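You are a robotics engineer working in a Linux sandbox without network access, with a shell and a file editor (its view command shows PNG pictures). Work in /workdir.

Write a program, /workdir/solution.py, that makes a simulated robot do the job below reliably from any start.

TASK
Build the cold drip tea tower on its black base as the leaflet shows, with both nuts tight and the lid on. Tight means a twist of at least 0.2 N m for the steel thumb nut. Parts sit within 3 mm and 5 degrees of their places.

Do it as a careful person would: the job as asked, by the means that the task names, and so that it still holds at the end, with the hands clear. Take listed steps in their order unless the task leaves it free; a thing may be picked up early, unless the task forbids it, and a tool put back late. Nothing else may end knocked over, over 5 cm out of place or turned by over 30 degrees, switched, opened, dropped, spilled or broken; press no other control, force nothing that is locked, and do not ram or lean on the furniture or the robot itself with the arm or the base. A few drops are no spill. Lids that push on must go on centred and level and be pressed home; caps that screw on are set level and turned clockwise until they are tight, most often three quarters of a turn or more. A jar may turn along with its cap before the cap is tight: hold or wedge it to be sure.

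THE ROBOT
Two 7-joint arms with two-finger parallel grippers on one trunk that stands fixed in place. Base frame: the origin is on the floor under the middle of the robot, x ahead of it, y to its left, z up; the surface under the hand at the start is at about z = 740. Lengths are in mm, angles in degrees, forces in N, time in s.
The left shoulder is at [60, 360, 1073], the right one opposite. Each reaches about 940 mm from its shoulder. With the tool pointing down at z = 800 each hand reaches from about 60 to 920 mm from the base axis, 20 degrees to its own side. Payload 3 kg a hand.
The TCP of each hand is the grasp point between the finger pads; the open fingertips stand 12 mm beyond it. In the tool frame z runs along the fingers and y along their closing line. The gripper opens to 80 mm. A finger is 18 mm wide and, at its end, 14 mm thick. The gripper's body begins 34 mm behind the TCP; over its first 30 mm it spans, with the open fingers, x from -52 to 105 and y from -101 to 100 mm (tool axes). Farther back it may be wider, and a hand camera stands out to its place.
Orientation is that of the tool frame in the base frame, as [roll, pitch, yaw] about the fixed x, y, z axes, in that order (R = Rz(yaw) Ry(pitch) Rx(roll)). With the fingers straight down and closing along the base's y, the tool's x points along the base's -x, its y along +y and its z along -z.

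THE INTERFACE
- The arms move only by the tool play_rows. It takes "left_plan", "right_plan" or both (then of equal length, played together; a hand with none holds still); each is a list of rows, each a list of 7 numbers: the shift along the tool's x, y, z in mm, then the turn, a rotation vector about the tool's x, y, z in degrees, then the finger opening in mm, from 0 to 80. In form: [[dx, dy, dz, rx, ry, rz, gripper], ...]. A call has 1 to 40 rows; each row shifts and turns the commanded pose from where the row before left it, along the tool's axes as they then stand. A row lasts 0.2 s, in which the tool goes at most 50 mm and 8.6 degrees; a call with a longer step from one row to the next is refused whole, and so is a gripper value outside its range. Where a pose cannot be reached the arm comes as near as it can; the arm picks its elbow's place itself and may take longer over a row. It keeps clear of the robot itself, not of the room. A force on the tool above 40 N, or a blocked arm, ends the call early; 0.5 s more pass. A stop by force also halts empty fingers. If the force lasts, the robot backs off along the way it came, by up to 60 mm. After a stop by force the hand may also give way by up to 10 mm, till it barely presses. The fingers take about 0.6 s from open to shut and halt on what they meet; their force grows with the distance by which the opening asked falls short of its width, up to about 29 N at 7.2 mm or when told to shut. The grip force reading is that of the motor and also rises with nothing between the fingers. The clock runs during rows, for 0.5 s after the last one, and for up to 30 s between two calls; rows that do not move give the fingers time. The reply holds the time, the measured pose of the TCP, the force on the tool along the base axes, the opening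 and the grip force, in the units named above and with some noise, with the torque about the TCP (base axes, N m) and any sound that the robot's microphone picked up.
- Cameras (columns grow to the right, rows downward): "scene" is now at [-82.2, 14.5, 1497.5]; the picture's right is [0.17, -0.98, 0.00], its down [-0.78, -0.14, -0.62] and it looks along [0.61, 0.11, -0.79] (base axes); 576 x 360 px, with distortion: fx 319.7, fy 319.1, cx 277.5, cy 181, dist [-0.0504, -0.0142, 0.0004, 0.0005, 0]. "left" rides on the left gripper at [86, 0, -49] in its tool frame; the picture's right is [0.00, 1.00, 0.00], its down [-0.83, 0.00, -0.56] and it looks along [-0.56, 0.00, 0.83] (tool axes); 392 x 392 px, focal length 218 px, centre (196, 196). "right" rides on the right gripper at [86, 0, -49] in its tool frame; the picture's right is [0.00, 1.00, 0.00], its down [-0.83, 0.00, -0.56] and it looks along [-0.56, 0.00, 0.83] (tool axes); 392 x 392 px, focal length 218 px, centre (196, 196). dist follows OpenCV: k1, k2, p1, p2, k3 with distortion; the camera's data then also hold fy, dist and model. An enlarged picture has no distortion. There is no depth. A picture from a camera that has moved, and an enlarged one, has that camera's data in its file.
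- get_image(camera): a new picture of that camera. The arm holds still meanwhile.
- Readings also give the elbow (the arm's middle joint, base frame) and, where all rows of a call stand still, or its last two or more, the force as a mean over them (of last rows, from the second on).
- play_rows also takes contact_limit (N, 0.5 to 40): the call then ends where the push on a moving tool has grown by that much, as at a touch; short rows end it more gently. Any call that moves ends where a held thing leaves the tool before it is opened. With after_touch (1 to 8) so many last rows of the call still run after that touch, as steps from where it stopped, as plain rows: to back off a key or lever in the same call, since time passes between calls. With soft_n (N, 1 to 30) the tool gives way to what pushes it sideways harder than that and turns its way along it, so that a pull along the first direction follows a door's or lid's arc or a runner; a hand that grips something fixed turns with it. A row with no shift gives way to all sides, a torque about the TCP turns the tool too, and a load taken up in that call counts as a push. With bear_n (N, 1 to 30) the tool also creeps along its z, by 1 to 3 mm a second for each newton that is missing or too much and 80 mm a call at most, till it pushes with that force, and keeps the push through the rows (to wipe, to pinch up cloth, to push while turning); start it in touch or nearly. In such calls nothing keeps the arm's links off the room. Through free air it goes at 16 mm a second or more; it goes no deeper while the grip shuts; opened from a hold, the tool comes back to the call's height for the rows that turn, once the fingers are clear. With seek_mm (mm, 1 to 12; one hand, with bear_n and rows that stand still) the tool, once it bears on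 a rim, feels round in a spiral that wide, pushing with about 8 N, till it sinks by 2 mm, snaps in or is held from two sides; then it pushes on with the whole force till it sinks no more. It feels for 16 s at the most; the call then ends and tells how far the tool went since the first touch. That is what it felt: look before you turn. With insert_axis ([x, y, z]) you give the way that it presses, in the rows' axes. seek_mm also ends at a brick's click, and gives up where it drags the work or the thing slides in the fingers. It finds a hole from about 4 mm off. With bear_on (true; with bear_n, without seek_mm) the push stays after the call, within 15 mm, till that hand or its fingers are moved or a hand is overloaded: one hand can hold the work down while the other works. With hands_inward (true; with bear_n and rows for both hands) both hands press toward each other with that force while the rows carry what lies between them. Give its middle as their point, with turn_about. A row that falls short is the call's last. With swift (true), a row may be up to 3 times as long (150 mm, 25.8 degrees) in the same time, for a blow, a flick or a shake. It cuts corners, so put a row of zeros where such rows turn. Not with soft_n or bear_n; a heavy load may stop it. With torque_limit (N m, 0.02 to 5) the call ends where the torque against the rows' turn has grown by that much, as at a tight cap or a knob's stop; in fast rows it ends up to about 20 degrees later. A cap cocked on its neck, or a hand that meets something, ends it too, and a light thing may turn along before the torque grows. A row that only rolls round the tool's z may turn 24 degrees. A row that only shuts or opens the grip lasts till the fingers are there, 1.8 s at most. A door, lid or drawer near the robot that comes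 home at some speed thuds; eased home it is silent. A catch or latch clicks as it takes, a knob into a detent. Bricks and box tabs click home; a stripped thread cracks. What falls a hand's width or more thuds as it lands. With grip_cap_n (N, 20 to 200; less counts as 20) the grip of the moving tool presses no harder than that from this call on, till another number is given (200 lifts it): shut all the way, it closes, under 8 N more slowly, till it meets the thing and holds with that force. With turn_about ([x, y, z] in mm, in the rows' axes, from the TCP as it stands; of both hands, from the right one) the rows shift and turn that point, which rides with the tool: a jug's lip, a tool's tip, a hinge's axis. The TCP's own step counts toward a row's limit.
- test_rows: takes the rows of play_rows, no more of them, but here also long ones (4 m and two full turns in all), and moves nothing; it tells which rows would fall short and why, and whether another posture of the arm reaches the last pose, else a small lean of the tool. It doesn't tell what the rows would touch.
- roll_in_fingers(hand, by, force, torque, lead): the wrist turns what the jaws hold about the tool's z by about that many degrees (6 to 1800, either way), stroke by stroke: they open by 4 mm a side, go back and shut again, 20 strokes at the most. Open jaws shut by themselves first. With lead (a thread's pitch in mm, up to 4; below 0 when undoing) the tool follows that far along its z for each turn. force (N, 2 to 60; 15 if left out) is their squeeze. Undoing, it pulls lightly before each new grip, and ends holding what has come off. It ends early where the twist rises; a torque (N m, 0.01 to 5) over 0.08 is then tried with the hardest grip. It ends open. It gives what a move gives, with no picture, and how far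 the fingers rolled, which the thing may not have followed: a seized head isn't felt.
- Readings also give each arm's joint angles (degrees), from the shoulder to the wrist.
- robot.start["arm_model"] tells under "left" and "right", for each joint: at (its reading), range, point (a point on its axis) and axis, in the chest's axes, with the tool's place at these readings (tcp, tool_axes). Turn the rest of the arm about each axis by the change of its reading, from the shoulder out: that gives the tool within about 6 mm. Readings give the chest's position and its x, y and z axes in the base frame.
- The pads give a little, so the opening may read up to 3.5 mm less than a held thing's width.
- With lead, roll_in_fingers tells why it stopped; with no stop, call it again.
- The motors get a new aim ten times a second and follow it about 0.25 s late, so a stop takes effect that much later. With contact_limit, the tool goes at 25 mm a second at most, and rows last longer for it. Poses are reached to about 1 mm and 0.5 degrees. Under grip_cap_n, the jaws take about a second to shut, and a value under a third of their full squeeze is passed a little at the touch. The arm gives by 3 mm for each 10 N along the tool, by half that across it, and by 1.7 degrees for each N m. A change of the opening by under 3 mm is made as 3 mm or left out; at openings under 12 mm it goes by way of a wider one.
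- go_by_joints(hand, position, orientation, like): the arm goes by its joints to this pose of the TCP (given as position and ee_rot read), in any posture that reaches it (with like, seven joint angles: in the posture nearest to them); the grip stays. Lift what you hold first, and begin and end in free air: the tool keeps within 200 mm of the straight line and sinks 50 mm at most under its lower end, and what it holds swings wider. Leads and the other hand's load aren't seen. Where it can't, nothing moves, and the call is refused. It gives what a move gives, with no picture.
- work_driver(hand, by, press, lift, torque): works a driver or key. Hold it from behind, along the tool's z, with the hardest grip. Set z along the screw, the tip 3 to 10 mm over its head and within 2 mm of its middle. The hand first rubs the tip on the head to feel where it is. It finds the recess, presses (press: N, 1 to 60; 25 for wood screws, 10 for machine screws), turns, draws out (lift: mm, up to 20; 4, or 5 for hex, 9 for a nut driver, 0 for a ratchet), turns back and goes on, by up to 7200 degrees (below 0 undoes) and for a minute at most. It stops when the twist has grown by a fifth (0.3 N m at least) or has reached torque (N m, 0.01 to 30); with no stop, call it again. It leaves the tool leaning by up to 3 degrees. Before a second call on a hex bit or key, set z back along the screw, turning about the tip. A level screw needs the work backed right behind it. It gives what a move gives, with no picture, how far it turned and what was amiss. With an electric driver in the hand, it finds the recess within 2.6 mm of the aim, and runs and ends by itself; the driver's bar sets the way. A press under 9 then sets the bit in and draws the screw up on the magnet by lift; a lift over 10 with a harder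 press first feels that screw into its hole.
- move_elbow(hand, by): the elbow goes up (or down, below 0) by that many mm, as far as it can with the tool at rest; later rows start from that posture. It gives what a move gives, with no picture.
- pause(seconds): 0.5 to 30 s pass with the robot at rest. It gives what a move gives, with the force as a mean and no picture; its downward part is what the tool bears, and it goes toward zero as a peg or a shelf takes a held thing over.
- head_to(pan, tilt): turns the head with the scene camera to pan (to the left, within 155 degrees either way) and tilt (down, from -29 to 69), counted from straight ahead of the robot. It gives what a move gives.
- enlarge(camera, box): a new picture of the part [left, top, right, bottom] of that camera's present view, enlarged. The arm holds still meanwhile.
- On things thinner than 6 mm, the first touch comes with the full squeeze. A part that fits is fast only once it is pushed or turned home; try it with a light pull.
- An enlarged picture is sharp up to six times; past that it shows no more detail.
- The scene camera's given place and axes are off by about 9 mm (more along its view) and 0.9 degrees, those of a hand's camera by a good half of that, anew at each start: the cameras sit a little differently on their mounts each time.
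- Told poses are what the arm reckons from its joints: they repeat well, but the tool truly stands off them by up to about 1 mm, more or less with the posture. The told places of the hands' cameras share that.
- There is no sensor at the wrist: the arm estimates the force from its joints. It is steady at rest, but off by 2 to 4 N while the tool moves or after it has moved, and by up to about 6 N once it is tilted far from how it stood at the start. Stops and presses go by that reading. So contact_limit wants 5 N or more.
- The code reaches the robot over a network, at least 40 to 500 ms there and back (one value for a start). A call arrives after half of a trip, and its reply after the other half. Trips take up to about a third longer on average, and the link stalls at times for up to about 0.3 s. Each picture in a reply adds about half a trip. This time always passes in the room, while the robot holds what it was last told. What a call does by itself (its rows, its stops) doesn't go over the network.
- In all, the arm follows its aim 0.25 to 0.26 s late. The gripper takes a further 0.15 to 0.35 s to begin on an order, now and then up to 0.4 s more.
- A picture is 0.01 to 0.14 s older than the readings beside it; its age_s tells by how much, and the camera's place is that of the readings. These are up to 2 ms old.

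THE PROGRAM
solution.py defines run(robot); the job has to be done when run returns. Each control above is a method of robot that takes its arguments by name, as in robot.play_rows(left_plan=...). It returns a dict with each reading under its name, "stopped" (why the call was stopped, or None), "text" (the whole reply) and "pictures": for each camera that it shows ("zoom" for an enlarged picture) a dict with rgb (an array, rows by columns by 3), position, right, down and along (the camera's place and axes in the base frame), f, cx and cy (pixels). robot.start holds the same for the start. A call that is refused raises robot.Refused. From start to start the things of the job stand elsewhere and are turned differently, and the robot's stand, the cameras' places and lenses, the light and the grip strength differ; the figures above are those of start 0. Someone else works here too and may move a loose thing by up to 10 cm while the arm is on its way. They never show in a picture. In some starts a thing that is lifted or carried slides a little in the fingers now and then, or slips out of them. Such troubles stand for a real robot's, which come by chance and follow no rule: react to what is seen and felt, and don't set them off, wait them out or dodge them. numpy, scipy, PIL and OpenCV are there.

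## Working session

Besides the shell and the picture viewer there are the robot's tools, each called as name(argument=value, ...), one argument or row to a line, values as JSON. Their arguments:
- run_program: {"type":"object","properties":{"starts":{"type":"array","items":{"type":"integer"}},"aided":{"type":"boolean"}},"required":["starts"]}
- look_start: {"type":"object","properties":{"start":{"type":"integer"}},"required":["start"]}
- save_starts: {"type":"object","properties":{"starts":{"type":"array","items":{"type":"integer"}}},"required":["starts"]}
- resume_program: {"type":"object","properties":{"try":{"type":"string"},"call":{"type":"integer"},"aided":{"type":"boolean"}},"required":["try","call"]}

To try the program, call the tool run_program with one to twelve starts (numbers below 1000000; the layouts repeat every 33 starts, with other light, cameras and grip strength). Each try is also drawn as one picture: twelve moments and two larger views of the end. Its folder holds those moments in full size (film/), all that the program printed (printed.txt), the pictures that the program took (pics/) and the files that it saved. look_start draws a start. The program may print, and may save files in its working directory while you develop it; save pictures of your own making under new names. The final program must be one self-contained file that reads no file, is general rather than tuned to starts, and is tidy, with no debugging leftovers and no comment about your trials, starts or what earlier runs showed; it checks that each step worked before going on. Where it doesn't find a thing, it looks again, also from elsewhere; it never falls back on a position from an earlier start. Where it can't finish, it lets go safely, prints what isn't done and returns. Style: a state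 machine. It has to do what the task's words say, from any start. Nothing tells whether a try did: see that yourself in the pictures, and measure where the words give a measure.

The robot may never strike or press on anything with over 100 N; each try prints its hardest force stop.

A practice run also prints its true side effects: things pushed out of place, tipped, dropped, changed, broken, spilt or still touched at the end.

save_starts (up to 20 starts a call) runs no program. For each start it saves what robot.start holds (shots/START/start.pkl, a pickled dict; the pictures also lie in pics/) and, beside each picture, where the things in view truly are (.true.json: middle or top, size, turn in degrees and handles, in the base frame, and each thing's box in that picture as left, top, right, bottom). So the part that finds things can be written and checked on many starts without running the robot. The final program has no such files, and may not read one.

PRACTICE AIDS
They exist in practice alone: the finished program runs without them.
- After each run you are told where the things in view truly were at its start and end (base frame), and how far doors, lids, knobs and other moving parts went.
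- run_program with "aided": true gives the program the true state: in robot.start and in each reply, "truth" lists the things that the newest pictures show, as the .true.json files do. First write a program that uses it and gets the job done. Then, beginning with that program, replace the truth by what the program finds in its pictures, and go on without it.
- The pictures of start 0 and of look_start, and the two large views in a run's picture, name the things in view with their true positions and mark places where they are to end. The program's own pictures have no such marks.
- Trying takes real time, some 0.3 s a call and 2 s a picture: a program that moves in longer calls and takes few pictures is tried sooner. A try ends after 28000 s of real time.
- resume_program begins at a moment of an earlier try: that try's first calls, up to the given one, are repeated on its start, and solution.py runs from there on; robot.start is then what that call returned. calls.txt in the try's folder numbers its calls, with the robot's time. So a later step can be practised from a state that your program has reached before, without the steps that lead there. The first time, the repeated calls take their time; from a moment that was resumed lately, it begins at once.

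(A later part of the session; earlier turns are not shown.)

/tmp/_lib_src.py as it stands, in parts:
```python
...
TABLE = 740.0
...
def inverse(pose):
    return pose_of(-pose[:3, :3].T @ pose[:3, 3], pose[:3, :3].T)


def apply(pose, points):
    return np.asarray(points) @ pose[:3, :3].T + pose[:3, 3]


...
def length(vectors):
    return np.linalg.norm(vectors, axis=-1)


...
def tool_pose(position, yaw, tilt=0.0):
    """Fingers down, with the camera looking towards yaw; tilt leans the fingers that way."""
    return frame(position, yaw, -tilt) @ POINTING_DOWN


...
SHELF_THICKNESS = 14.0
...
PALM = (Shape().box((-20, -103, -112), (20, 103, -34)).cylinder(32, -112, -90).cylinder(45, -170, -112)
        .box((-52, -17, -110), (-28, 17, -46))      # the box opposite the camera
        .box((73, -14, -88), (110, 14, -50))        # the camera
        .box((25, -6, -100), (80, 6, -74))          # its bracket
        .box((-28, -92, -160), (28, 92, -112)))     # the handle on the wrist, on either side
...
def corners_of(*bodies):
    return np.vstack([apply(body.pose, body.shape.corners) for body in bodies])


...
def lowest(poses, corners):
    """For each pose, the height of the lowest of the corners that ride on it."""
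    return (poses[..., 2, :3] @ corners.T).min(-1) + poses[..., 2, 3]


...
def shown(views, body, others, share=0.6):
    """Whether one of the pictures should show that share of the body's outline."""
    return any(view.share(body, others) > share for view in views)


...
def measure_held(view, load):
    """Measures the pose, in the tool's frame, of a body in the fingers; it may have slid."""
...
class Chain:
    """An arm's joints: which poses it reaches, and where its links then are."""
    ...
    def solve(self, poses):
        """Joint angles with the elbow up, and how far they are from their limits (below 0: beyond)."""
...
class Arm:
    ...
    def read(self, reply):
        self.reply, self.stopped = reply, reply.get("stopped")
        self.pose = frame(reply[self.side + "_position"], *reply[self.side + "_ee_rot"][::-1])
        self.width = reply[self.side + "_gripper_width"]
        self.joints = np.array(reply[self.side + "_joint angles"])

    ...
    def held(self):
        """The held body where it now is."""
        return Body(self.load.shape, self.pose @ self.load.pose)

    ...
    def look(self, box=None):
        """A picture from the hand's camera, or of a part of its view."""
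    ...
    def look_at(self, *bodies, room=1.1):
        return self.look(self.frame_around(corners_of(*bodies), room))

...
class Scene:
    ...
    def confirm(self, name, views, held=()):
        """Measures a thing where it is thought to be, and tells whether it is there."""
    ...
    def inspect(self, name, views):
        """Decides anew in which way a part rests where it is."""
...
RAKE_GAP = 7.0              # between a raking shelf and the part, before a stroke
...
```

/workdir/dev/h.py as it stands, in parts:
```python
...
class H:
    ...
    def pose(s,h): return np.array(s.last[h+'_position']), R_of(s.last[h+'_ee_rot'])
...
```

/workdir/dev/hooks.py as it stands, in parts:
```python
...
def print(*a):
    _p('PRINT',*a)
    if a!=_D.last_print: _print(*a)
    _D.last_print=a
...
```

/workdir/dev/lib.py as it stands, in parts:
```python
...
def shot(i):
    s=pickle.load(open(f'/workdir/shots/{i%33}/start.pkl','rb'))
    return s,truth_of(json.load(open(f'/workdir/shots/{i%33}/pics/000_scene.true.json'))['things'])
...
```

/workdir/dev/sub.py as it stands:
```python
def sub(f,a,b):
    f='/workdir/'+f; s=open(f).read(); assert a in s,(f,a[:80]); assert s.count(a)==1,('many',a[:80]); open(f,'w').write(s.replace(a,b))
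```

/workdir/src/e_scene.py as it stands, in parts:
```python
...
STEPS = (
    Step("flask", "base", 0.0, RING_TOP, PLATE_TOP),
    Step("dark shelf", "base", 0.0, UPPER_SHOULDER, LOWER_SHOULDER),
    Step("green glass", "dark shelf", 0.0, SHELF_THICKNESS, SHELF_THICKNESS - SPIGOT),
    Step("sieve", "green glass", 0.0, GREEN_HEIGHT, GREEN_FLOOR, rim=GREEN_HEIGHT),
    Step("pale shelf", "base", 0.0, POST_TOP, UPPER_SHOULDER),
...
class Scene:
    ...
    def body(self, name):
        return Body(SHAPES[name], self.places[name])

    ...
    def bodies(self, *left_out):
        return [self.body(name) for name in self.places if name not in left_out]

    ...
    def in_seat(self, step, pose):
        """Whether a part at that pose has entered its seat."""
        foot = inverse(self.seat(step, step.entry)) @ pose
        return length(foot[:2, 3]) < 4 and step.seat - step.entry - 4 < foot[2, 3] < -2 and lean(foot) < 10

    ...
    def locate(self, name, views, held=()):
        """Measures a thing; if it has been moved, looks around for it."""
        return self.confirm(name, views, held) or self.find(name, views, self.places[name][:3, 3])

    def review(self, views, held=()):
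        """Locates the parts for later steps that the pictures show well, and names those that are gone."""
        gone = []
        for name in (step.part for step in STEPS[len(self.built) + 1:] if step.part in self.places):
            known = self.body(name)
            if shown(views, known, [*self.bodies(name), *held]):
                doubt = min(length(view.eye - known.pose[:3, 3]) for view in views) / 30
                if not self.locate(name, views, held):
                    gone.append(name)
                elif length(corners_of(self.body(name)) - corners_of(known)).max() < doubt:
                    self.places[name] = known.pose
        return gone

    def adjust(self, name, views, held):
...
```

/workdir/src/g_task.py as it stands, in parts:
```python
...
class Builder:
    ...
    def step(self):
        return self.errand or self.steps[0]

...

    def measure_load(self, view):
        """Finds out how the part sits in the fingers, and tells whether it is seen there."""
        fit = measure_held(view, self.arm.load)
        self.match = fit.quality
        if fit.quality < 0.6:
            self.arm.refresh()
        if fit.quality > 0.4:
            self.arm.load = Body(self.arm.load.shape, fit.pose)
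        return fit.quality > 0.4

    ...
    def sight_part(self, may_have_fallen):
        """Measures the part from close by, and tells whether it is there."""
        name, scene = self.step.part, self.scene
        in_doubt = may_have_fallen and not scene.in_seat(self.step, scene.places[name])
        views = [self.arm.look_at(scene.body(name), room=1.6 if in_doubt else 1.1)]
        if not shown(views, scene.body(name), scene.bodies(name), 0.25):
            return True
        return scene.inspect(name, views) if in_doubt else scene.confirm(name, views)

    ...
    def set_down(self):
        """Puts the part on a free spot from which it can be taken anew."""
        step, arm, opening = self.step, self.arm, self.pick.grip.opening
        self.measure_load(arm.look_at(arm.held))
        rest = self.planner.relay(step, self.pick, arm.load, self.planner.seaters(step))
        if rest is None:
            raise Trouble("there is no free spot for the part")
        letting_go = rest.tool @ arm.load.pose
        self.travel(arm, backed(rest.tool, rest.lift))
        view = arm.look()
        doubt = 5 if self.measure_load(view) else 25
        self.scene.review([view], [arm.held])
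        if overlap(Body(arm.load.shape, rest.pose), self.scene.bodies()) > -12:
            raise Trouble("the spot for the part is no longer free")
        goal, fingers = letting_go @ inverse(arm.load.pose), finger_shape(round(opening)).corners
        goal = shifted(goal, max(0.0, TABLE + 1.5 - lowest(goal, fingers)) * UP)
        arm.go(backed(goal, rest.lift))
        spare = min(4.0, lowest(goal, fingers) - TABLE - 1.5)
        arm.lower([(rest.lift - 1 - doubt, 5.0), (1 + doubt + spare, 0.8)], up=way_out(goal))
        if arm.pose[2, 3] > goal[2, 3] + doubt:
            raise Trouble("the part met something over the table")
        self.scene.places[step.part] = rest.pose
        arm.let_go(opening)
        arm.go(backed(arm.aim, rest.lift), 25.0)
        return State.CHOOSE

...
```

```bash
cd /workdir && cat dev/hooks.py && cat build.py && cat dev/lib.py | head -80 && cat dev/dry.py
```

```text
# ============================ development hooks (not part of the final program) ================
import pickle as _pickle, time as _time, traceback as _tb, os as _os
from PIL import Image as _Image
np.set_printoptions(precision=2, suppress=True, linewidth=220)
_NAMES={'tea tower base':'base','amber tea flask':'flask','green leaf glass':'green glass','blue water glass':'blue glass','dark lower shelf':'dark shelf','pale upper shelf':'pale shelf','leaf sieve':'sieve','wooden tower lid':'lid','steel thumb nut':'nut','tea tower leaflet':'leaflet'}
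class _D: last_print=None; state=''; t=0; calls=0; pics=0; builder=None; log=[]; truth=[]; n=0; last=None
_LOG=open('log.txt','w'); _print=print
def _p(*a): _print(f'[{_D.t:6.1f} c{_D.calls}]',*a,file=_LOG,flush=True)
def print(*a):
    _p('PRINT',*a)
    if a!=_D.last_print: _print(*a)
    _D.last_print=a
class _Robot:
    def __init__(s,r): s._r=r; s.start=r.start; s.Refused=r.Refused
    def __getattr__(s,k):
        f=getattr(s._r,k)
        def g(**kw):
            try: res=f(**kw)
            except s._r.Refused as e:
                _p('REFUSED',k,e,{a:np.round(b,1) for a,b in kw.items() if a in('position','orientation','like')}); raise
            _D.calls+=1; _D.t=res.get('t',_D.t)
            if k in('get_image','enlarge'):
                _D.pics+=1
                if 'truth' in res: _D.truth=res['truth']
                return res
            _D.last=res
            side=kw.get('hand') or ('left' if 'left_plan' in kw else 'right')
            extra=[l for l in res['text'].split('\n') if l and not l.startswith(('stopped','t:','left_','right_','chest','head','left joints','right joints','truth'))]
            if k!='head_to' and (VERBOSE or extra or res['stopped']):
                rows=kw.get(side+'_plan')
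                _p('   ',k if not rows else f'rows{len(rows)}',side[0],res[side+'_position'],res[side+'_ee_rot'],'F',res[side+'_wrist_force'],'M',res[side+'_moment'],'w',res[side+'_gripper_width'],'j',[int(round(j)) for j in res[side+'_joint angles']],(res['stopped'] or '').replace('the force on the tool changed by as much as was asked','TOUCH').split('; the commanded')[0],[e for e in extra if e not in _D.log] or '')
                _D.log=[e for e in extra if 'so far' in e]
            return res
        return g
def _pose(p): return f'{p[:3,3]} yaw {bearing(p[:3,0]):.2f} lean {lean(p):.2f}'
def _overlay(view,bodies,others,tag):
    im=cv2.resize(view.rgb,None,fx=2,fy=2,interpolation=cv2.INTER_CUBIC).copy()
    for b in bodies:
        pts,_=view.outline(b,others)
        for u,v in view.project(pts)*2: cv2.circle(im,(int(u*8-4),int(v*8-4)),6,(255,0,255),-1,cv2.LINE_AA,3)
    _D.n+=1; _Image.fromarray(im).save(f'o{_D.n:03d}_{tag.replace(" ","_")}.jpg',quality=85)
def _name(shape): return next((n for n,s in SHAPES.items() if s is shape),'base' if isinstance(shape,Tower) else '?')
def _pack(v): return dict(rgb=v.rgb,told=v.told,focal=v.focal,centre=v.centre,nominal=v.nominal,mount=v.camera.mount,tints=list(v.camera.tints),tool=getattr(v,'tool',None),width=getattr(v,'width',80))
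def _dump(kind,**kw):
    for k in ('views',):
        kw[k]=[_pack(v) for v in kw[k]]
    kw['places']=dict(_D.builder.scene.places); kw['built']=list(_D.builder.scene.built); kw['truth']=_D.truth
    _pickle.dump(kw,open(f'd{_D.n:03d}_{kind}.pkl','wb'))
def _true(name,pose):
    c=[t for t in _D.truth if _NAMES.get(t['name']) and _NAMES[t['name']] in name]
    if not c: return ''
    mid=apply(pose,[0,0,SHAPES[name].corners[:,2].max()/2])
    t=min(c,key=lambda t:length(np.array(t['centre'])-mid))
    return f"| truth-est {np.array(t['centre'])-mid} yaw {t['yaw']} tilt {t.get('tilt')}"
def _wrap(owner,name,after):
    f=getattr(owner,name) if not isinstance(owner,dict) else owner[name]
    def g(*a,**k):
        r=f(*a,**k); after(r,*a,**k); return r
    if isinstance(owner,dict): owner[name]=g
    else: setattr(owner,name,g)
_G=globals()
def _a_look(r,arm,*a,**k): r.width=arm.width
_wrap(Arm,'look',_a_look)
def _a_held(r,view,load):
    n=_name(load.shape); d=r.pose@inverse(load.pose)
    _p('  held',n,f'q {r.quality:.2f} foot {r.pose[:3,3]} moved {r.pose[:3,3]-load.pose[:3,3]} turn {rotation_vector(d[:3,:3])}',_true(n,view.tool@r.pose))
    _overlay(view,[Body(load.shape,view.tool@r.pose)],[],'held_'+n); _dump('held',views=[view],name=n,prior=load.pose,fit=tuple(r))
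_wrap(_G,'measure_held',_a_held)
_accept=Scene.accept
def _acc(s,name,views,fits,held=()):
    old=s.places.get(name); shape,others=s.target(name); before=dict(s.places)
    r=_accept(s,name,views,fits,held)
    if not fits: _p('  accept',name,'no fits'); return r
    best=max(fits,key=lambda f:f.quality); pose=s.places[name] if r and name not in s.built else best.pose
    caller=__import__('sys')._getframe(1).f_code.co_name
    if caller!='confirm' or name==(_D.builder.steps[0].part if _D.builder.steps else '') or name=='base' or not r or apart(old,pose)[0]>2:
        _p('  accept',caller,name,r,'q',np.array(sorted([f.quality for f in fits])[::-1][:4]),f'col {colour_match(views,Body(shape,best.pose),[*others,*held]):.2f}',_pose(pose),'moved',pose[:3,3]-old[:3,3] if old is not None else '',_true(name,pose))
        v=(clearest(views,Body(shape,pose),others,1) or views)[0]
        _overlay(v,[Body(shape,pose)],[*others,*held],caller+'_'+name)
        if len(views)==1: _dump('measure',views=views,name=name,prior=old,fit=tuple(best),before=before,held=[(_name(o.shape),o.pose) for o in held])
    return r
Scene.accept=_acc
_adjust=Scene.adjust
def _adj(s,name,views,held):
    old=s.places[name]; r=_adjust(s,name,views,held); new=s.places[name]
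    _p('  adjust',name,r,_pose(new),'moved',new[:3,3]-old[:3,3],_true(name,new)); _overlay(views[0],[s.body(name)],s.bodies(name)+held,'adjust_'+name)
    return r
Scene.adjust=_adj
def _a_table(r,s,views):
    _D.n+=1; _dump('survey',views=views)
    if 'leaflet' in s.places: _p('  leaflet',_pose(s.places['leaflet']),_true('leaflet',s.places['leaflet']))
_wrap(Scene,'find_table',_a_table)
def _a_cal(r,camera,sightings,base): _p('  calibrate',len(sightings),_pose(r[0]),f'miss {r[1]:.2f}',camera.mount[:3,3],rotation_vector(camera.mount[:3,:3]))
_wrap(_G,'calibrate',_a_cal)
def _a_sight(r,view,*a):
    if r[0].quality<0.75: _p('  sight_base q',round(r[0].quality,2)); _overlay(view,[Body(SHAPES['base'],r[0].pose)],[],'sight')
_wrap(_G,'sight_base',_a_sight)
def _a_stroke(r,pl,arm,step,held):
    _p('  stroke',arm.side,f'excess {pl.excess(pl.scene.middle(step.rakes)):.0f}',r.way and f'way {r.way} push {bearing(r.push):.0f} merit {r.merit:.0f} start {r.start[:3,3]} tilt {180-lean(r.start):.0f}')
_wrap(Planner,'stroke',_a_stroke)
def _a_clutter(r,s,views,around):
    _D.n+=1; _dump('clutter',views=views,clutter=s.clutter)
_wrap(Scene,'find_clutter',_a_clutter)
def _a_choose(r,pl,step):
    if not r[0]: return
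    pick=r[0]; j,ease=pick.arm.chain.solve(pick.pose[None]); gaps=pick.arm.chain.gaps(j,pl.cloud(pick.arm,step.part),pick.grip.opening)
    _p('  choose',step.part,pick.arm.side,'direct' if r[1] else 'RELAY',f'w {pick.grip.width:.0f} tilt {180-lean(pick.pose):.0f} gap {gaps[0]:.0f} ease {ease[0]:.0f}',pick.pose[:3,3],f'part lean {lean(pl.scene.places[step.part]):.0f}')
_wrap(Planner,'choose',_a_choose)
def _where(b):
    if not b.arm.load or b.step.support not in b.scene.places: return ''
    rel=inverse(b.scene.seat(b.step))@b.arm.held.pose
    return f"foot {b.foot_height():.1f} (entry {b.step.entry} seat {b.step.seat}) off {rel[:2,3]} lean {lean(rel):.1f} yaw {wrapped(bearing(rel[:3,0]),180):.1f}"
def _a_steer(r,arm,goal,point=(0,0,0),*a,**k): _p('  steer err',apply(goal,point)-apply(arm.pose,point),rotation_vector(goal[:3,:3]@arm.pose[:3,:3].T))
_wrap(Arm,'steer',_a_steer)
def _a_lower(r,arm,*a,**k): _p('  lower','TOUCH' if r else 'free',_where(_D.builder) if _D.state in('align','insert','settle') else '')
_wrap(Arm,'lower',_a_lower)
def _a_feel(r,arm): _p('  FEEL_IN',_where(_D.builder),arm.stopped)
_wrap(Arm,'feel_in',_a_feel)
def _a_intower(r,s,step,views):
    if r:
        p=s.places[step.part]; _p('  in tower',step.part,'off place',p[:3,3]-s.place(step),f'lean {lean(p):.1f}')
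_wrap(Scene,'find_in_tower',_a_intower)
def _a_route(r,arm,goal,cloud,floor): _p('  route',arm.side,len(r),'top',round(max(p[2,3] for p,_ in r)))
if VERBOSE: _wrap(Arm,'route',_a_route)
_rng=np.random.default_rng()
if DROP and DROP[0].startswith('rand'): DROP=list(_rng.choice(['flask','dark','green','sieve','pale','first','second','blue','lid'],int(DROP[0][4:]),replace=False,p=np.array([3,1,3,3,1,2,2,3,3])/21))
def _drop(b):
    "practice: lets the part slip, as the robot's own troubles do"
    arm=b.arm; key=b.step.part.split()[0]
    if key in DROP and arm.load:
        DROP.remove(key); tilt=_rng.uniform(-DROP_TILT,DROP_TILT)
        arm.glide(shifted(arm.aim@frame(pitch=tilt),_rng.uniform(0,60)*UP),30)
        print('INJECTED DROP',key,f'tilt {tilt:.0f}')
        w=arm.opening; row=lambda o:[0,0,0,0,0,0,o]
        b.robot.play_rows(**{arm.side+'_plan':[row(min(80,w+30))]*3}); b.robot.play_rows(**{arm.side+'_plan':[row(w)]*3})
def _a_lift(r,b):
    if r in(State.CARRY,State.SET_DOWN): _drop(b)
_wrap(Builder,'lift',_a_lift)
def _state(name):
    f=getattr(Builder,name)
    def g(b):
        _D.state=name; _p('STATE',name,b.steps[0].part if b.steps else '',f'cpu {_time.process_time():.0f} pics {_D.pics}')
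        if name in('carry','insert','tighten','choose','release','recover','survey','grasp','set_down','check','scout','rake'): _save(b,name)
        if (name,b.steps[0].part if b.steps else '')==STOP_AT: raise SystemExit
        return f(b)
    setattr(Builder,name,g)
def _save(b,state):
    d=dict(state=state,errand=b.errand and tuple(b.errand),clutter=b.scene.clutter,places=b.scene.places,built=b.scene.built,table=b.scene.table,steps=[tuple(s) for s in b.steps],direct=b.direct,tight=b.tight,count=dict(b.count),disturbed=b.scene.disturbed,arm=b.arm and b.arm.side,
      pick=b.pick and (tuple(b.pick.grip),b.pick.pose,b.pick.lift),
      arms=[dict(aim=a.aim,opening=a.opening,load=a.load and (_name(a.load.shape),a.load.pose),mount=a.camera.mount,offsets=a.camera.offsets,tints=a.camera.tints) for a in b.arms])
    _pickle.dump(d,open(f's{_D.calls:04d}_{state}.pkl','wb'))
def _restore(b,d):
    b.scene.places,b.scene.built,b.scene.table=d['places'],d['built'],d['table']
    b.steps=[s for s in STEPS if s.part in [t[0] for t in d['steps']]]; b.direct,b.tight,b.count,b.scene.disturbed=d['direct'],d['tight'],Counter(d['count']),d['disturbed']
    b.errand=d.get('errand') and Step(*d['errand']); b.scene.clutter=d.get('clutter')
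    for a,e in zip(b.arms,d['arms']):
        a.aim,a.opening=e['aim'],e['opening']; a.load=e['load'] and Body(SHAPES[e['load'][0]],e['load'][1])
        a.camera.mount,a.camera.offsets,a.camera.tints=e['mount'],[o if isinstance(o,tuple) else (o[:3],o[3:],np.zeros((3,3))) for o in e['offsets']],e['tints']
        if a.side==d['arm']: b.arm=a
    if d['pick']: b.pick=Pick(b.arm,Grip(*d['pick'][0]),d['pick'][1],d['pick'][2],0)
    return State(d['state'])
for _s in State:
    if _s is not State.DONE: _state(_s.value)
def run(robot):
    r=_Robot(robot)
    if RESUME:
        d=_pickle.loads(RESUME); st=dict(d['start']); st.update({k:v for k,v in robot.start.items() if k!='arm_model'})
        if 'left_position' not in robot.start: st.update(r.pause(seconds=0.5))
        r.start=st
    b=_D.builder=Builder(r)
    try:
        if RESUME:
            first=_restore(b,d); b.park=lambda: first
        if 'experiment' in _G: experiment(b)
        else: b.run()
    except SystemExit: pass
    except Exception: _tb.print_exc(file=__import__('sys').stdout)
    _p('END',f'cpu {_time.process_time():.0f} pics {_D.pics}'); _print(f'calls {_D.calls} pics {_D.pics} t {_D.t:.0f} cpu {_time.process_time():.0f}')
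"""python3 build.py [final] [quiet] [stop=state:part] [resume=runs/NNN_startS/sXXXX_state.pkl] [exp=file]"""
import sys,glob,pickle,re
opt=dict((a.split('=',1)+[1])[:2] for a in sys.argv[1:])
src='\n\n'.join(open(f).read().strip('\n')+'\n' for f in sorted(glob.glob('/workdir/src/*.py')))
if 'final' not in opt:
    res=None
    if 'resume' in opt:
        d=pickle.load(open(opt['resume'],'rb')); n=int(re.search(r'start(\d+)',opt['resume']).group(1))
        s=pickle.load(open(f'/workdir/shots/{n%33}/start.pkl','rb')); s.pop('pictures'); d['start']=s; res=pickle.dumps(d)
    src+=f"\nVERBOSE={'quiet' not in opt}\nSTOP_AT={tuple(opt['stop'].replace('+',' ').split(':')) if 'stop' in opt else None}\nRESUME={res!r}\n"
    src+=f"DROP={opt['drop'].split(',') if 'drop' in opt else []}\nDROP_TILT={opt.get('tilt',20)}\n"
    src+=open('/workdir/dev/hooks.py').read()
    if 'exp' in opt: src+=open(opt['exp']).read()
open('/workdir/solution.py','w').write(src); compile(src,'solution.py','exec'); print(len(src.split('\n')),'lines')
import pickle,json,time,sys,glob,os
_src=''.join(open(f).read()+'\n' for f in sorted(glob.glob('/workdir/src/*.py')))
open('/tmp/_lib_src.py','w').write(_src)
exec(compile(_src,'/tmp/_lib_src.py','exec'))
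np.set_printoptions(precision=2,suppress=True,linewidth=200)
NAMES={'tea tower base':'base','amber tea flask':'flask','green leaf glass':'green glass','blue water glass':'blue glass','dark lower shelf':'dark shelf','pale upper shelf':'pale shelf','leaf sieve':'sieve','wooden tower lid':'lid','steel thumb nut':'first nut','tea tower leaflet':'leaflet'}
def truth_of(things):
    T={}
    for t in things:
        n=NAMES.get(t['name'])
        if n is None: continue
        if n in T: n='second nut'
        T[n]=frame([*t['centre'][:2],t['centre'][2]-t['size'][2]/2],t['yaw'])
    return T
def shot(i):
    s=pickle.load(open(f'/workdir/shots/{i%33}/start.pkl','rb'))
    return s,truth_of(json.load(open(f'/workdir/shots/{i%33}/pics/000_scene.true.json'))['things'])
def overlay(view, bodies, others=(), scale=2, colours=((255,0,255),(0,255,255),(255,255,0),(255,0,0))):
    im=cv2.resize(view.rgb,None,fx=scale,fy=scale,interpolation=cv2.INTER_CUBIC).copy()
    for k,b in enumerate(bodies):
        pts,_=view.outline(b,[o for o in list(others)+list(bodies) if o is not b])
        for u,v in view.project(pts)*scale:
            cv2.circle(im,(int(u*8-4),int(v*8-4)),6,colours[k%len(colours)],-1,cv2.LINE_AA,3)
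    return im
def sheet(images,out,cols=3,size=520):
    from PIL import Image
    rows=(len(images)+cols-1)//cols
    W=Image.new('RGB',(cols*size,rows*size))
    for k,im in enumerate(images):
        im=Image.fromarray(im); s=size/max(im.size); im=im.resize((int(im.width*s),int(im.height*s)),Image.LANCZOS)
        W.paste(im,((k%cols)*size,(k//cols)*size))
    W.save(out)
def topview(places,extra=(),title=''):
    im=np.full((700,700,3),255,np.uint8)
    def px(p): return np.stack([350-(p[...,1]-50)*0.7,700-(p[...,0]-100)*0.7],-1)
    for n,p in places.items():
        for h in SHAPES[n].hulls:
            cv2.polylines(im,[cv2.convexHull(px(apply(p,h)).astype(np.int32))],True,(0,0,0),1)
        cv2.putText(im,n,tuple(px(p[:3,3]).astype(int).tolist()),0,0.45,(200,0,0),1)
    for b in extra:
        for h in b.shape.hulls:
            cv2.polylines(im,[cv2.convexHull(px(apply(b.pose,h)).astype(np.int32))],True,(0,0,255),1)
    for y in (360,-360): cv2.circle(im,tuple(px(np.array([60,y])).astype(int).tolist()),int(800*0.7),(0,160,0),1)
    cv2.putText(im,title,(5,20),0,0.7,(0,0,0),2)
    return im
def unpack(d):
    cam=Camera(); cam.mount=d['mount']; cam.tints=list(d['tints'])
    t=d['told']; v=View(dict(rgb=d['rgb'],right=t[:3,0],down=t[:3,1],along=t[:3,2],position=t[:3,3],f=d['focal'][0],cx=d['centre'][0],cy=d['centre'][1]),cam)
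    v.nominal=d['nominal']; v.pose=v.nominal@cam.mount; v.eye=v.pose[:3,3]; v.tool=d['tool']
    v.riders=[Body(s,inverse(CAMERA_MOUNT)) for s in (HOUSING,finger_shape(round(d['width'])))]
    return v
def load(f):
    d=pickle.load(open(f,'rb')); d['views']=[unpack(v) for v in d['views']]; return d
"""dry.py all | fallen N [part] : kinematic dry run, vision replaced by the truth"""
exec(open('/workdir/dev/lib.py').read())
import io,contextlib
class Refused(Exception): pass
class Fake:
    Refused=Refused
    def __init__(s,start):
        s.start=start; s.r={k:v for k,v in start.items() if k not in('pictures',)}; s.calls=0; s.notes=[]; s.swings=0
        s.pose={a:frame(start[a+'_position'],*start[a+'_ee_rot'][::-1]) for a in('left','right')}
    def reply(s,side,joints,stopped=None):
        p=s.pose[side]; s.calls+=1
        s.r[side+'_position']=p[:3,3].copy(); s.r[side+'_ee_rot']=Rotation.from_matrix(p[:3,:3]).as_euler('xyz',degrees=True)
        s.r[side+'_joint angles']=joints; s.r['stopped']=stopped
        return dict(s.r)
    def arm(s,side): return s.b.arms[side=='right']
    def play_rows(s,left_plan=None,right_plan=None,**k):
        side='left' if left_plan else 'right'; rows=left_plan or right_plan; arm=s.arm(side); ps=[]
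        for r in rows:
            if length(np.array(r[:3]))>50 or length(np.array(r[3:6]))>8.6: raise Refused(str(r))
            s.pose[side]=s.pose[side]@motion(np.array(r[:6])); ps.append(s.pose[side])
        j,e=arm.chain.solve(np.array(ps))
        if e.min()<-3: s.notes.append(f'{s.state}:{s.b.steps[0].part} ease {e.min():.0f}')
        w=rows[-1][6]; pk=s.b.pick
        if pk and pk.arm is arm and (arm.load or s.state=='grasp') : w=max(w,pk.grip.width-1.5)
        s.r[side+'_gripper_width']=w
        if s.b.steps and 'base' in s.b.scene.places:
            st=s.b.step; g=arm.chain.gaps(j[::3],s.b.planner.cloud_at_seat(arm,st) if st.rim and st.support in s.b.scene.places else s.b.planner.cloud(arm,st.part),w).min()
            if g<1.5: s.notes.append(f'{s.state}:{st.part} gap {g:.1f}')
        return s.reply(side,j[-1])
    def go_by_joints(s,hand,position,orientation,like):
        s.pose[hand]=frame(position,*orientation[::-1]); s.swings+=1; return s.reply(hand,np.array(like))
    def roll_in_fingers(s,hand,**k):
        s.r[hand+'_gripper_width']=37; return s.reply(hand,s.r[hand+'_joint angles'],'torque asked for')
Arm.look=lambda *a,**k:None
for n in('locate','confirm','adjust','find_in_tower'): setattr(Scene,n,lambda *a,**k:True)
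Scene.find_in_tower=lambda s,st,v:st.part in s.places
Scene.find_clutter=lambda s,*a:setattr(s,'clutter',s.clutter if s.clutter is not None else np.zeros((0,4))); Scene.review=lambda *a:[]; Scene.inspect=lambda *a:True; Builder.sight_part=lambda *a:True; Builder.load_in=lambda b,v:b.arm.held
Builder.measure_load=lambda b,v:b.arm.held
def _cal(b):
    for arm in b.arms:
        vs=b.planner.views_of_base(arm)
        if len(vs)<5: b.robot.notes.append(f'{arm.side} {len(vs)} views')
        for p in vs: b.travel(arm,p)
    return State.SURVEY
def _survey(b):
    if len(b.scene.places)>1: return State.FINISH
    for x,y,z,yaw,tilt in VIEWPOINTS:
        for arm in b.arms[::-1]: b.travel(arm,tool_pose((x,y*arm.outwards,z),-yaw*arm.outwards,tilt))
        b.scene.places=dict(b.T)
    return State.CHOOSE
def _base(b): b.scene.places['base']=b.T['base']; return State.CALIBRATE
Builder.calibrate=_cal; Builder.survey=_survey; Builder.find_base=_base
for st in State:
    if st is not State.DONE:
        def w(name):
            f=getattr(Builder,name)
            def g(b):
                b.robot.state=name; r=f(b)
                if name=='approach': b.robot.picks.append(f"{b.step.part.replace(' glass','').replace(' shelf','')[:6]}:{b.arm.side[0]}{'' if b.direct else '*'}{b.pick.grip.width:.0f}/{180-lean(b.pick.pose):.0f}/L{lean(b.scene.places[b.step.part]):.0f}")
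                return r
            setattr(Builder,name,g)
        w(st.value)
RouteGap=[]
_route=Arm.route
def make(i):
    s,T=shot(i); r=Fake(s); b=r.b=Builder(r); b.T=T; r.picks=[]
    b.scene.table=cv2.convexHull(np.float32([[200,-400],[1100,-400],[1100,440],[200,440]]))
    return r,b,T
def go(r,b,tag):
    t=time.time(); o=io.StringIO()
    with contextlib.redirect_stdout(o): b.run()
    print(tag,f'{time.time()-t:.0f}s c{r.calls} sw{r.swings}',' '.join(p for p in r.picks if '*' in p or 'pale' in p or sys.argv[1]!='all'),sorted(set(r.notes)) or '',o.getvalue().replace('The tower is built.','').replace('\n',' | ')[:260],flush=True)
PICS=[]
_stroke=Builder.rake
def _rk(b):
    m=b.scene.middle(b.step.rakes)
    if os.environ.get('PIC'):
        st=b.planner.stroke(b.arm,b.step,b.arm.load.pose)
        if st.way: PICS.append(topview(b.scene.places,[Body(s,q) for w in (0,st.way) for t in [shifted(st.start,w*st.push)] for s,q in ((PALM,t),(b.arm.load.shape,t@b.arm.load.pose))],str(seed)))
    try: r=_stroke(b)
    except Trouble:
        import traceback; b.robot.notes.append(traceback.format_exc().split('in rake')[1][:90].replace('\n','')); raise
    n=b.step.rakes or b.steps[0].part
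    b.robot.picks.append(f"[{b.arm.side[0]} {length(b.scene.middle(n)-m):.0f} ex{b.planner.excess(b.scene.middle(n)):.0f}]"); return r
Builder.rake=_rk
if sys.argv[1]=='far':
    MOST_PICKS=9; MOST_TROUBLES=0
    for seed in eval(sys.argv[2]):
        rng=np.random.default_rng(seed); i=seed%33; r,b,T=make(i)
        k=rng.choice([0,2])*(seed!=138); st=STEPS[k]; sh=SHAPES[st.part]
        b.scene.places=dict(T)
        for s in STEPS[:k]: b.scene.places[s.part]=b.scene.seat(s); b.scene.built.append(s.part)
        b.steps=list(STEPS[k:5])
        while True:
            p=frame((rng.uniform(880,1000),rng.uniform(-200,200),TABLE))
            if 55<b.planner.excess(p[:3,3])<125 and min(o.shape.distance(apply(inverse(o.pose),apply(p,sh.corners))).min() for o in b.scene.bodies(st.part))>8: break
        b.scene.places[st.part]=p
        if seed==138:
            d=load('/workdir/runs/045_start138/d002_clutter.pkl'); b.scene.places=d['places']; b.scene.clutter=d['clutter']; p=d['places']['flask']
        def park(b=b):
            for a in b.arms: b.robot.go_by_joints(a.side,a.home[:3,3],[180,0,180],a.chain.solve(a.home[None])[0][0]); a.read(dict(b.robot.r)); a.aim=a.pose
            return State.CHOOSE
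        b.park=park; b.check=lambda b=b:(b.steps.clear(),State.DONE)[1]
        go(r,b,f'{seed} {p[:2,3].round()} r{min(length((p[:3,3]-a.chain.shoulder)[:2]) for a in b.arms):.0f}')
        if os.environ.get('PIC'): PICS.append(topview(b.scene.places,[],f'{seed} end')); sheet(PICS,'/workdir/v/a.png',4,480)
elif sys.argv[1]=='all':
    for i in (range(33) if len(sys.argv)<3 else eval(sys.argv[2])):
        r,b,T=make(i); go(r,b,i)
elif sys.argv[1]=='fallen':
    for seed in eval(sys.argv[2]):
        rng=np.random.default_rng(seed); i=seed%33; r,b,T=make(i)
        k=rng.choice([0,2,3,5,7,8]) if len(sys.argv)<4 else [s.part for s in STEPS].index(sys.argv[3]); st=STEPS[k]; sh=SHAPES[st.part]
        b.scene.places=dict(T)
        for s in STEPS[:k]: b.scene.places[s.part]=b.scene.seat(s); b.scene.built.append(s.part)
        b.steps=[st]
        while True:
            ang=rng.choice(sh.leans[1:]); p=frame(T[st.part][:3,3]+[*rng.normal(size=2)*30,0],rng.uniform(0,360))@sh.resting(ang)
            if min(o.shape.distance(apply(inverse(o.pose),apply(p,sh.corners))).min() for o in b.scene.bodies(st.part))>3: break
        b.scene.places[st.part]=p
        def park(b=b):
            for a in b.arms: b.robot.go_by_joints(a.side,a.home[:3,3],[180,0,180],a.chain.solve(a.home[None])[0][0]); a.read(dict(b.robot.r)); a.aim=a.pose
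            return State.CHOOSE
        b.park=park
        go(r,b,f'{seed} r{min(length((p[:3,3]-a.chain.shoulder)[:2]) for a in b.arms):.0f}')
```

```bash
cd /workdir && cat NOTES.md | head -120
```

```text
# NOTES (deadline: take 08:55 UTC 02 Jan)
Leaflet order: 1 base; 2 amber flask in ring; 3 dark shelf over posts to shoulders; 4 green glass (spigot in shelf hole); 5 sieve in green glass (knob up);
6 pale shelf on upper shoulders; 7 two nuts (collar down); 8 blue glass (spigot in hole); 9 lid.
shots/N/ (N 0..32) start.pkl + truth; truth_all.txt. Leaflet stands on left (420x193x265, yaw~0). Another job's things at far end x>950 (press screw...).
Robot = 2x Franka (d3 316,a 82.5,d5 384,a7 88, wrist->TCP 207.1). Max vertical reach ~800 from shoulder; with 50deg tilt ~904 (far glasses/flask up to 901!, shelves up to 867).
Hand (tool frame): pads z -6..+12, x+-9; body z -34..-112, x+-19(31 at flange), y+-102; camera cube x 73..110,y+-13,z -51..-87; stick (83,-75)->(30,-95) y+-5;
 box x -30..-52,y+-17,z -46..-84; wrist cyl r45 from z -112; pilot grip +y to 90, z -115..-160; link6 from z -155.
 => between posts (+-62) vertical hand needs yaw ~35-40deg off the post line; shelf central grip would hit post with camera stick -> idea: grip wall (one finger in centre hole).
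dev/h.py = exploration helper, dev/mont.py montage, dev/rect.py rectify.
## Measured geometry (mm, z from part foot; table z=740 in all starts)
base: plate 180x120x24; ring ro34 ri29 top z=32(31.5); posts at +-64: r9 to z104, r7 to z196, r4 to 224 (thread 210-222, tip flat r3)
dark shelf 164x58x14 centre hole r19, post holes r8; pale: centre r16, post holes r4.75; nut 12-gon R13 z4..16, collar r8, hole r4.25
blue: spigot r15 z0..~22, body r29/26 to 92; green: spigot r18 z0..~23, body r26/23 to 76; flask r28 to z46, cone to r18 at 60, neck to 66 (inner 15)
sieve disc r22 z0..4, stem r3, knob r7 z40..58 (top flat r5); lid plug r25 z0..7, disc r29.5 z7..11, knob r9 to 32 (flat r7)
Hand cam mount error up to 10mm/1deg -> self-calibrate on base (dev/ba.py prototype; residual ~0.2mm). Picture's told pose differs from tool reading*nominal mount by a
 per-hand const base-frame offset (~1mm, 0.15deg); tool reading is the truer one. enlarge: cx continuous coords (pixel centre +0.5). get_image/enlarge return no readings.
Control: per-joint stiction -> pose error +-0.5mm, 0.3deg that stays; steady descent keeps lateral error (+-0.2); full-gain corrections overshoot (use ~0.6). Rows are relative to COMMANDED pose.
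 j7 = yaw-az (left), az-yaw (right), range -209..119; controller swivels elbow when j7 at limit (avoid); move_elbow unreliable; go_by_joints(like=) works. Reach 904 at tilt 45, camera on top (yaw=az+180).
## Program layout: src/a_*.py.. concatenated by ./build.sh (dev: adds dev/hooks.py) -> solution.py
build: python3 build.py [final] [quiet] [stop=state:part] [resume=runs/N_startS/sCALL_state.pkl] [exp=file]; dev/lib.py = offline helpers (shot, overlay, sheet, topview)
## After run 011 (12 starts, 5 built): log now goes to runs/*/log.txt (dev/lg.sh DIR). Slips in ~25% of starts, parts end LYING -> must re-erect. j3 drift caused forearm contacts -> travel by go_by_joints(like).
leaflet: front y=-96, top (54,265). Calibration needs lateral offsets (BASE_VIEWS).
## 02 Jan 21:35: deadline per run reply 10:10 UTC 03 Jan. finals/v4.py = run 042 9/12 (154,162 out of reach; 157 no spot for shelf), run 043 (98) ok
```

```bash
cd /workdir && export OMP_NUM_THREADS=1 && cat > dev/t50.py <<'EOF'
exec(open('/workdir/dev/lib.py').read())
s,T=shot(0)
ch=Chain(s,'right')
print(ch.limits, ch.shoulder)
for z in (757,786,810):
  for tilt in (0,30,40,47,55,62,70,80):
    best=None
    for r in np.arange(700,1050,2.0):
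        p=tool_pose((ch.shoulder[0]+r*np.cos(0.3),ch.shoulder[1]+r*np.sin(0.3),z),np.degrees(0.3)+180,-tilt)
        j,e=ch.solve(p[None])
        if e[0]>=0: best=(r,j[0].round(),lowest(p,PALM.corners)-TABLE)
    print(z,tilt,best)
EOF
python3 dev/t50.py
```

```text
[[-164.  164.]
 [ -99.   99.]
 [-164.  164.]
 [  30.  174.]
 [-164.  164.]
 [ -33.  179.]
 [-209.  119.]] [  59.73 -359.91 1073.3 ]
757 0 (np.float64(798.0), array([  17.,   81.,    0.,   33.,   -0.,   66., -180.]), np.float64(51.0))
757 30 (np.float64(874.0), array([  17.,   86.,    0.,   35.,   -0.,   30., -180.]), np.float64(30.837168574084217))
757 40 (np.float64(886.0), array([  17.,   89.,    0.,   33.,   -0.,   18., -180.]), np.float64(18.81308867977293))
757 47 (np.float64(888.0), array([  17.,   91.,    0.,   34.,   -0.,    8., -180.]), np.float64(10.341532078678028))
757 55 (np.float64(886.0), array([  17.,   94.,    0.,   32.,   -0.,   -2., -180.]), np.float64(0.7886097691205123))
757 62 (np.float64(878.0), array([  17.,   96.,    0.,   34.,    0.,  -12., -180.]), np.float64(-7.317582940513148))
757 70 (np.float64(862.0), array([  17.,   97.,    0.,   36.,    0.,  -24., -180.]), np.float64(-16.131089687886515))
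757 80 None
786 0 (np.float64(802.0), array([  17.,   79.,    0.,   32.,   -0.,   69., -180.]), np.float64(80.0))
786 30 (np.float64(882.0), array([  17.,   85.,    0.,   32.,   -0.,   33., -180.]), np.float64(59.83716857408422))
786 40 (np.float64(894.0), array([  17.,   86.,    0.,   34.,   -0.,   20., -180.]), np.float64(47.81308867977293))
786 47 (np.float64(898.0), array([  17.,   89.,    0.,   33.,   -0.,   11., -180.]), np.float64(39.34153207867803))
786 55 (np.float64(896.0), array([  17.,   90.,    0.,   35.,   -0.,   -0., -180.]), np.float64(29.788609769120512))
786 62 (np.float64(890.0), array([  17.,   93.,    0.,   34.,    0.,  -10., -180.]), np.float64(21.682417059486852))
786 70 (np.float64(878.0), array([  17.,   97.,    0.,   32.,    0.,  -19., -180.]), np.float64(12.868910312113485))
786 80 None
810 0 (np.float64(804.0), array([  17.,   76.,    0.,   33.,   -0.,   71., -180.]), np.float64(104.0))
810 30 (np.float64(886.0), array([  17.,   82.,    0.,   34.,   -0.,   34., -180.]), np.float64(83.83716857408422))
810 40 (np.float64(900.0), array([  17.,   84.,    0.,   34.,   -0.,   22., -180.]), np.float64(71.81308867977293))
810 47 (np.float64(904.0), array([  17.,   86.,    0.,   35.,   -0.,   12., -180.]), np.float64(63.34153207867803))
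810 55 (np.float64(904.0), array([  17.,   88.,    0.,   35.,   -0.,    2., -180.]), np.float64(53.78860976912051))
810 62 (np.float64(900.0), array([  17.,   92.,    0.,   32.,    0.,   -6., -180.]), np.float64(45.68241705948685))
810 70 (np.float64(888.0), array([  17.,   94.,    0.,   33.,    0.,  -18., -180.]), np.float64(36.868910312113485))
810 80 (np.float64(864.0), array([  17.,   96.,    0.,   36.,    0.,  -32., -180.]), np.float64(26.77781301604398))
```

```bash
cd /workdir && export OMP_NUM_THREADS=1 && cat > /tmp/e1.py <<'EOF'
exec(open('/workdir/dev/sub.py').read())
sub('src/g_task.py','''    def measure_load(self, view):
        """Finds out how the part sits in the fingers, and tells whether it is seen there."""
        fit = measure_held(view, self.arm.load)
''','''    def edge_on(self, view, pose):
        """Whether the part, at that pose, is a shelf that shows too little of its faces to be measured."""
        return self.is_shelf and apply(inverse(pose), view.eye)[2] < 2 * SHELF_THICKNESS

    def measure_load(self, view):
        """Finds out how the part sits in the fingers, and tells whether it is seen there."""
        if self.edge_on(view, self.arm.held.pose):
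            return False
        fit = measure_held(view, self.arm.load)
''')
sub('src/g_task.py','''        if not shown(views, scene.body(name), scene.bodies(name), 0.25):
            return True
''','''        if self.edge_on(*views, body.pose) or not shown(views, body, scene.bodies(name), 0.25):
            return True
''')
sub('src/g_task.py','''        name, scene = self.step.part, self.scene
        in_doubt = may_have_fallen and not scene.in_seat(self.step, scene.places[name])
        views = [self.arm.look_at(scene.body(name), room=1.6 if in_doubt else 1.1)]
''','''        name, scene, body = self.step.part, self.scene, self.scene.body(self.step.part)
        in_doubt = may_have_fallen and not scene.in_seat(self.step, body.pose)
        views = [self.arm.look_at(body, room=1.6 if in_doubt else 1.1)]
''')
sub('src/g_task.py','''            view = arm.look()
            self.measure_load(view)
            if not scene.locate(step.rakes, [view], [arm.held]):
''','''            view = arm.look()
            self.measure_load(view)
            if not scene.recheck(step.rakes, [view], [arm.held], RAKE_GAP - 1):
''')
sub('src/e_scene.py','''    def review(self, views, held=()):
        """Locates the parts for later steps that the pictures show well, and names those that are gone."""
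        gone = []
        for name in (step.part for step in STEPS[len(self.built) + 1:] if step.part in self.places):
            known = self.body(name)
            if shown(views, known, [*self.bodies(name), *held]):
                doubt = min(length(view.eye - known.pose[:3, 3]) for view in views) / 30
                if not self.locate(name, views, held):
                    gone.append(name)
                elif length(corners_of(self.body(name)) - corners_of(known)).max() < doubt:
                    self.places[name] = known.pose
        return gone
''','''    def recheck(self, name, views, held, doubt):
        """Locates a thing, but keeps its known pose if the pictures differ from it by less than the doubt."""
        known, found = self.body(name), self.locate(name, views, held)
        if length(corners_of(self.body(name)) - corners_of(known)).max() < doubt:
            self.places[name] = known.pose
        return found

    def review(self, views, held=()):
        """Locates the parts for later steps that the pictures show well, and names those that are gone."""
        gone = []
        for name in (step.part for step in STEPS[len(self.built) + 1:] if step.part in self.places):
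            if shown(views, self.body(name), [*self.bodies(name), *held]):
                doubt = min(length(view.eye - self.places[name][:3, 3]) for view in views) / 30
                gone += [] if self.recheck(name, views, held, doubt) else [name]
        return gone
''')
EOF
python3 /tmp/e1.py && awk 'length>110' src/*.py; python3 build.py resume=runs/039_start138/s0083_choose.pkl "stop=choose:green+glass"
```

```text
2675 lines
```

```bash
cd /workdir && export OMP_NUM_THREADS=1 && cat > /tmp/e2.py <<'EOF'
exec(open('/workdir/dev/sub.py').read())
sub('src/g_task.py','''        views = [self.arm.look_at(body, room=1.6 if in_doubt else 1.1)]
        if self.edge_on(*views, body.pose) or not shown(views, body, scene.bodies(name), 0.25):
            return True
        return scene.inspect(name, views) if in_doubt else scene.confirm(name, views)
''','''        view = self.arm.look_at(body, room=1.6 if in_doubt else 1.1)
        if self.edge_on(view, body.pose) or not shown([view], body, scene.bodies(name), 0.25):
            return True
        return scene.inspect(name, [view]) if in_doubt else scene.confirm(name, [view])
''')
EOF
python3 /tmp/e2.py && awk 'length>110' src/*.py; python3 build.py resume=runs/039_start138/s0083_choose.pkl "stop=choose:green+glass"
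```

```text
2675 lines
```

resume_program(
  try="039_start138",
  call=83,
)

```text
start 138: the program ran to its end; ended at 602 s after 201 calls; force stops 0; side effects: none; picture: runs/047_start138/film.png
truly, at the start (base frame, mm): tea tower base middle [447.0, 106.0, 852.0], turned -166.0 degrees; amber tea flask middle [877.0, 0.0, 773.0], turned -9.0 degrees; green leaf glass middle [883.0, 90.0, 778.0], turned -5.0 degrees; blue water glass middle [282.0, -21.0, 786.0], turned 29.0 degrees; dark lower shelf middle [630.0, 89.0, 747.0], turned -79.0 degrees; pale upper shelf middle [726.0, 31.0, 747.0], turned 86.0 degrees; leaf sieve middle [447.0, -109.0, 769.0], turned 80.0 degrees; wooden tower lid middle [421.0, -23.0, 756.0], turned -179.0 degrees; steel thumb nut middle [622.0, -35.0, 748.0], turned -110.0 degrees; steel thumb nut middle [494.0, -19.0, 748.0], turned -77.0 degrees; tea tower leaflet middle [563.0, 323.0, 873.0], turned 6.0 degrees
truly, at the end (base frame, mm): tea tower base middle [447.0, 106.0, 852.0], turned -166.0 degrees; amber tea flask middle [446.0, 106.0, 797.0], turned 55.0 degrees; blue water glass middle [282.0, -21.0, 786.0], turned 29.0 degrees; dark lower shelf middle [446.0, 106.0, 851.0], turned -166.0 degrees; pale upper shelf middle [726.0, 31.0, 747.0], turned 86.0 degrees; leaf sieve middle [447.0, -109.0, 769.0], turned 80.0 degrees; wooden tower lid middle [421.0, -23.0, 756.0], turned -179.0 degrees; steel thumb nut middle [622.0, -35.0, 748.0], turned -110.0 degrees; steel thumb nut middle [494.0, -19.0, 748.0], turned -77.0 degrees; tea tower leaflet middle [563.0, 323.0, 873.0], turned 6.0 degrees
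calls 201 pics 38 t 601 cpu 66
```

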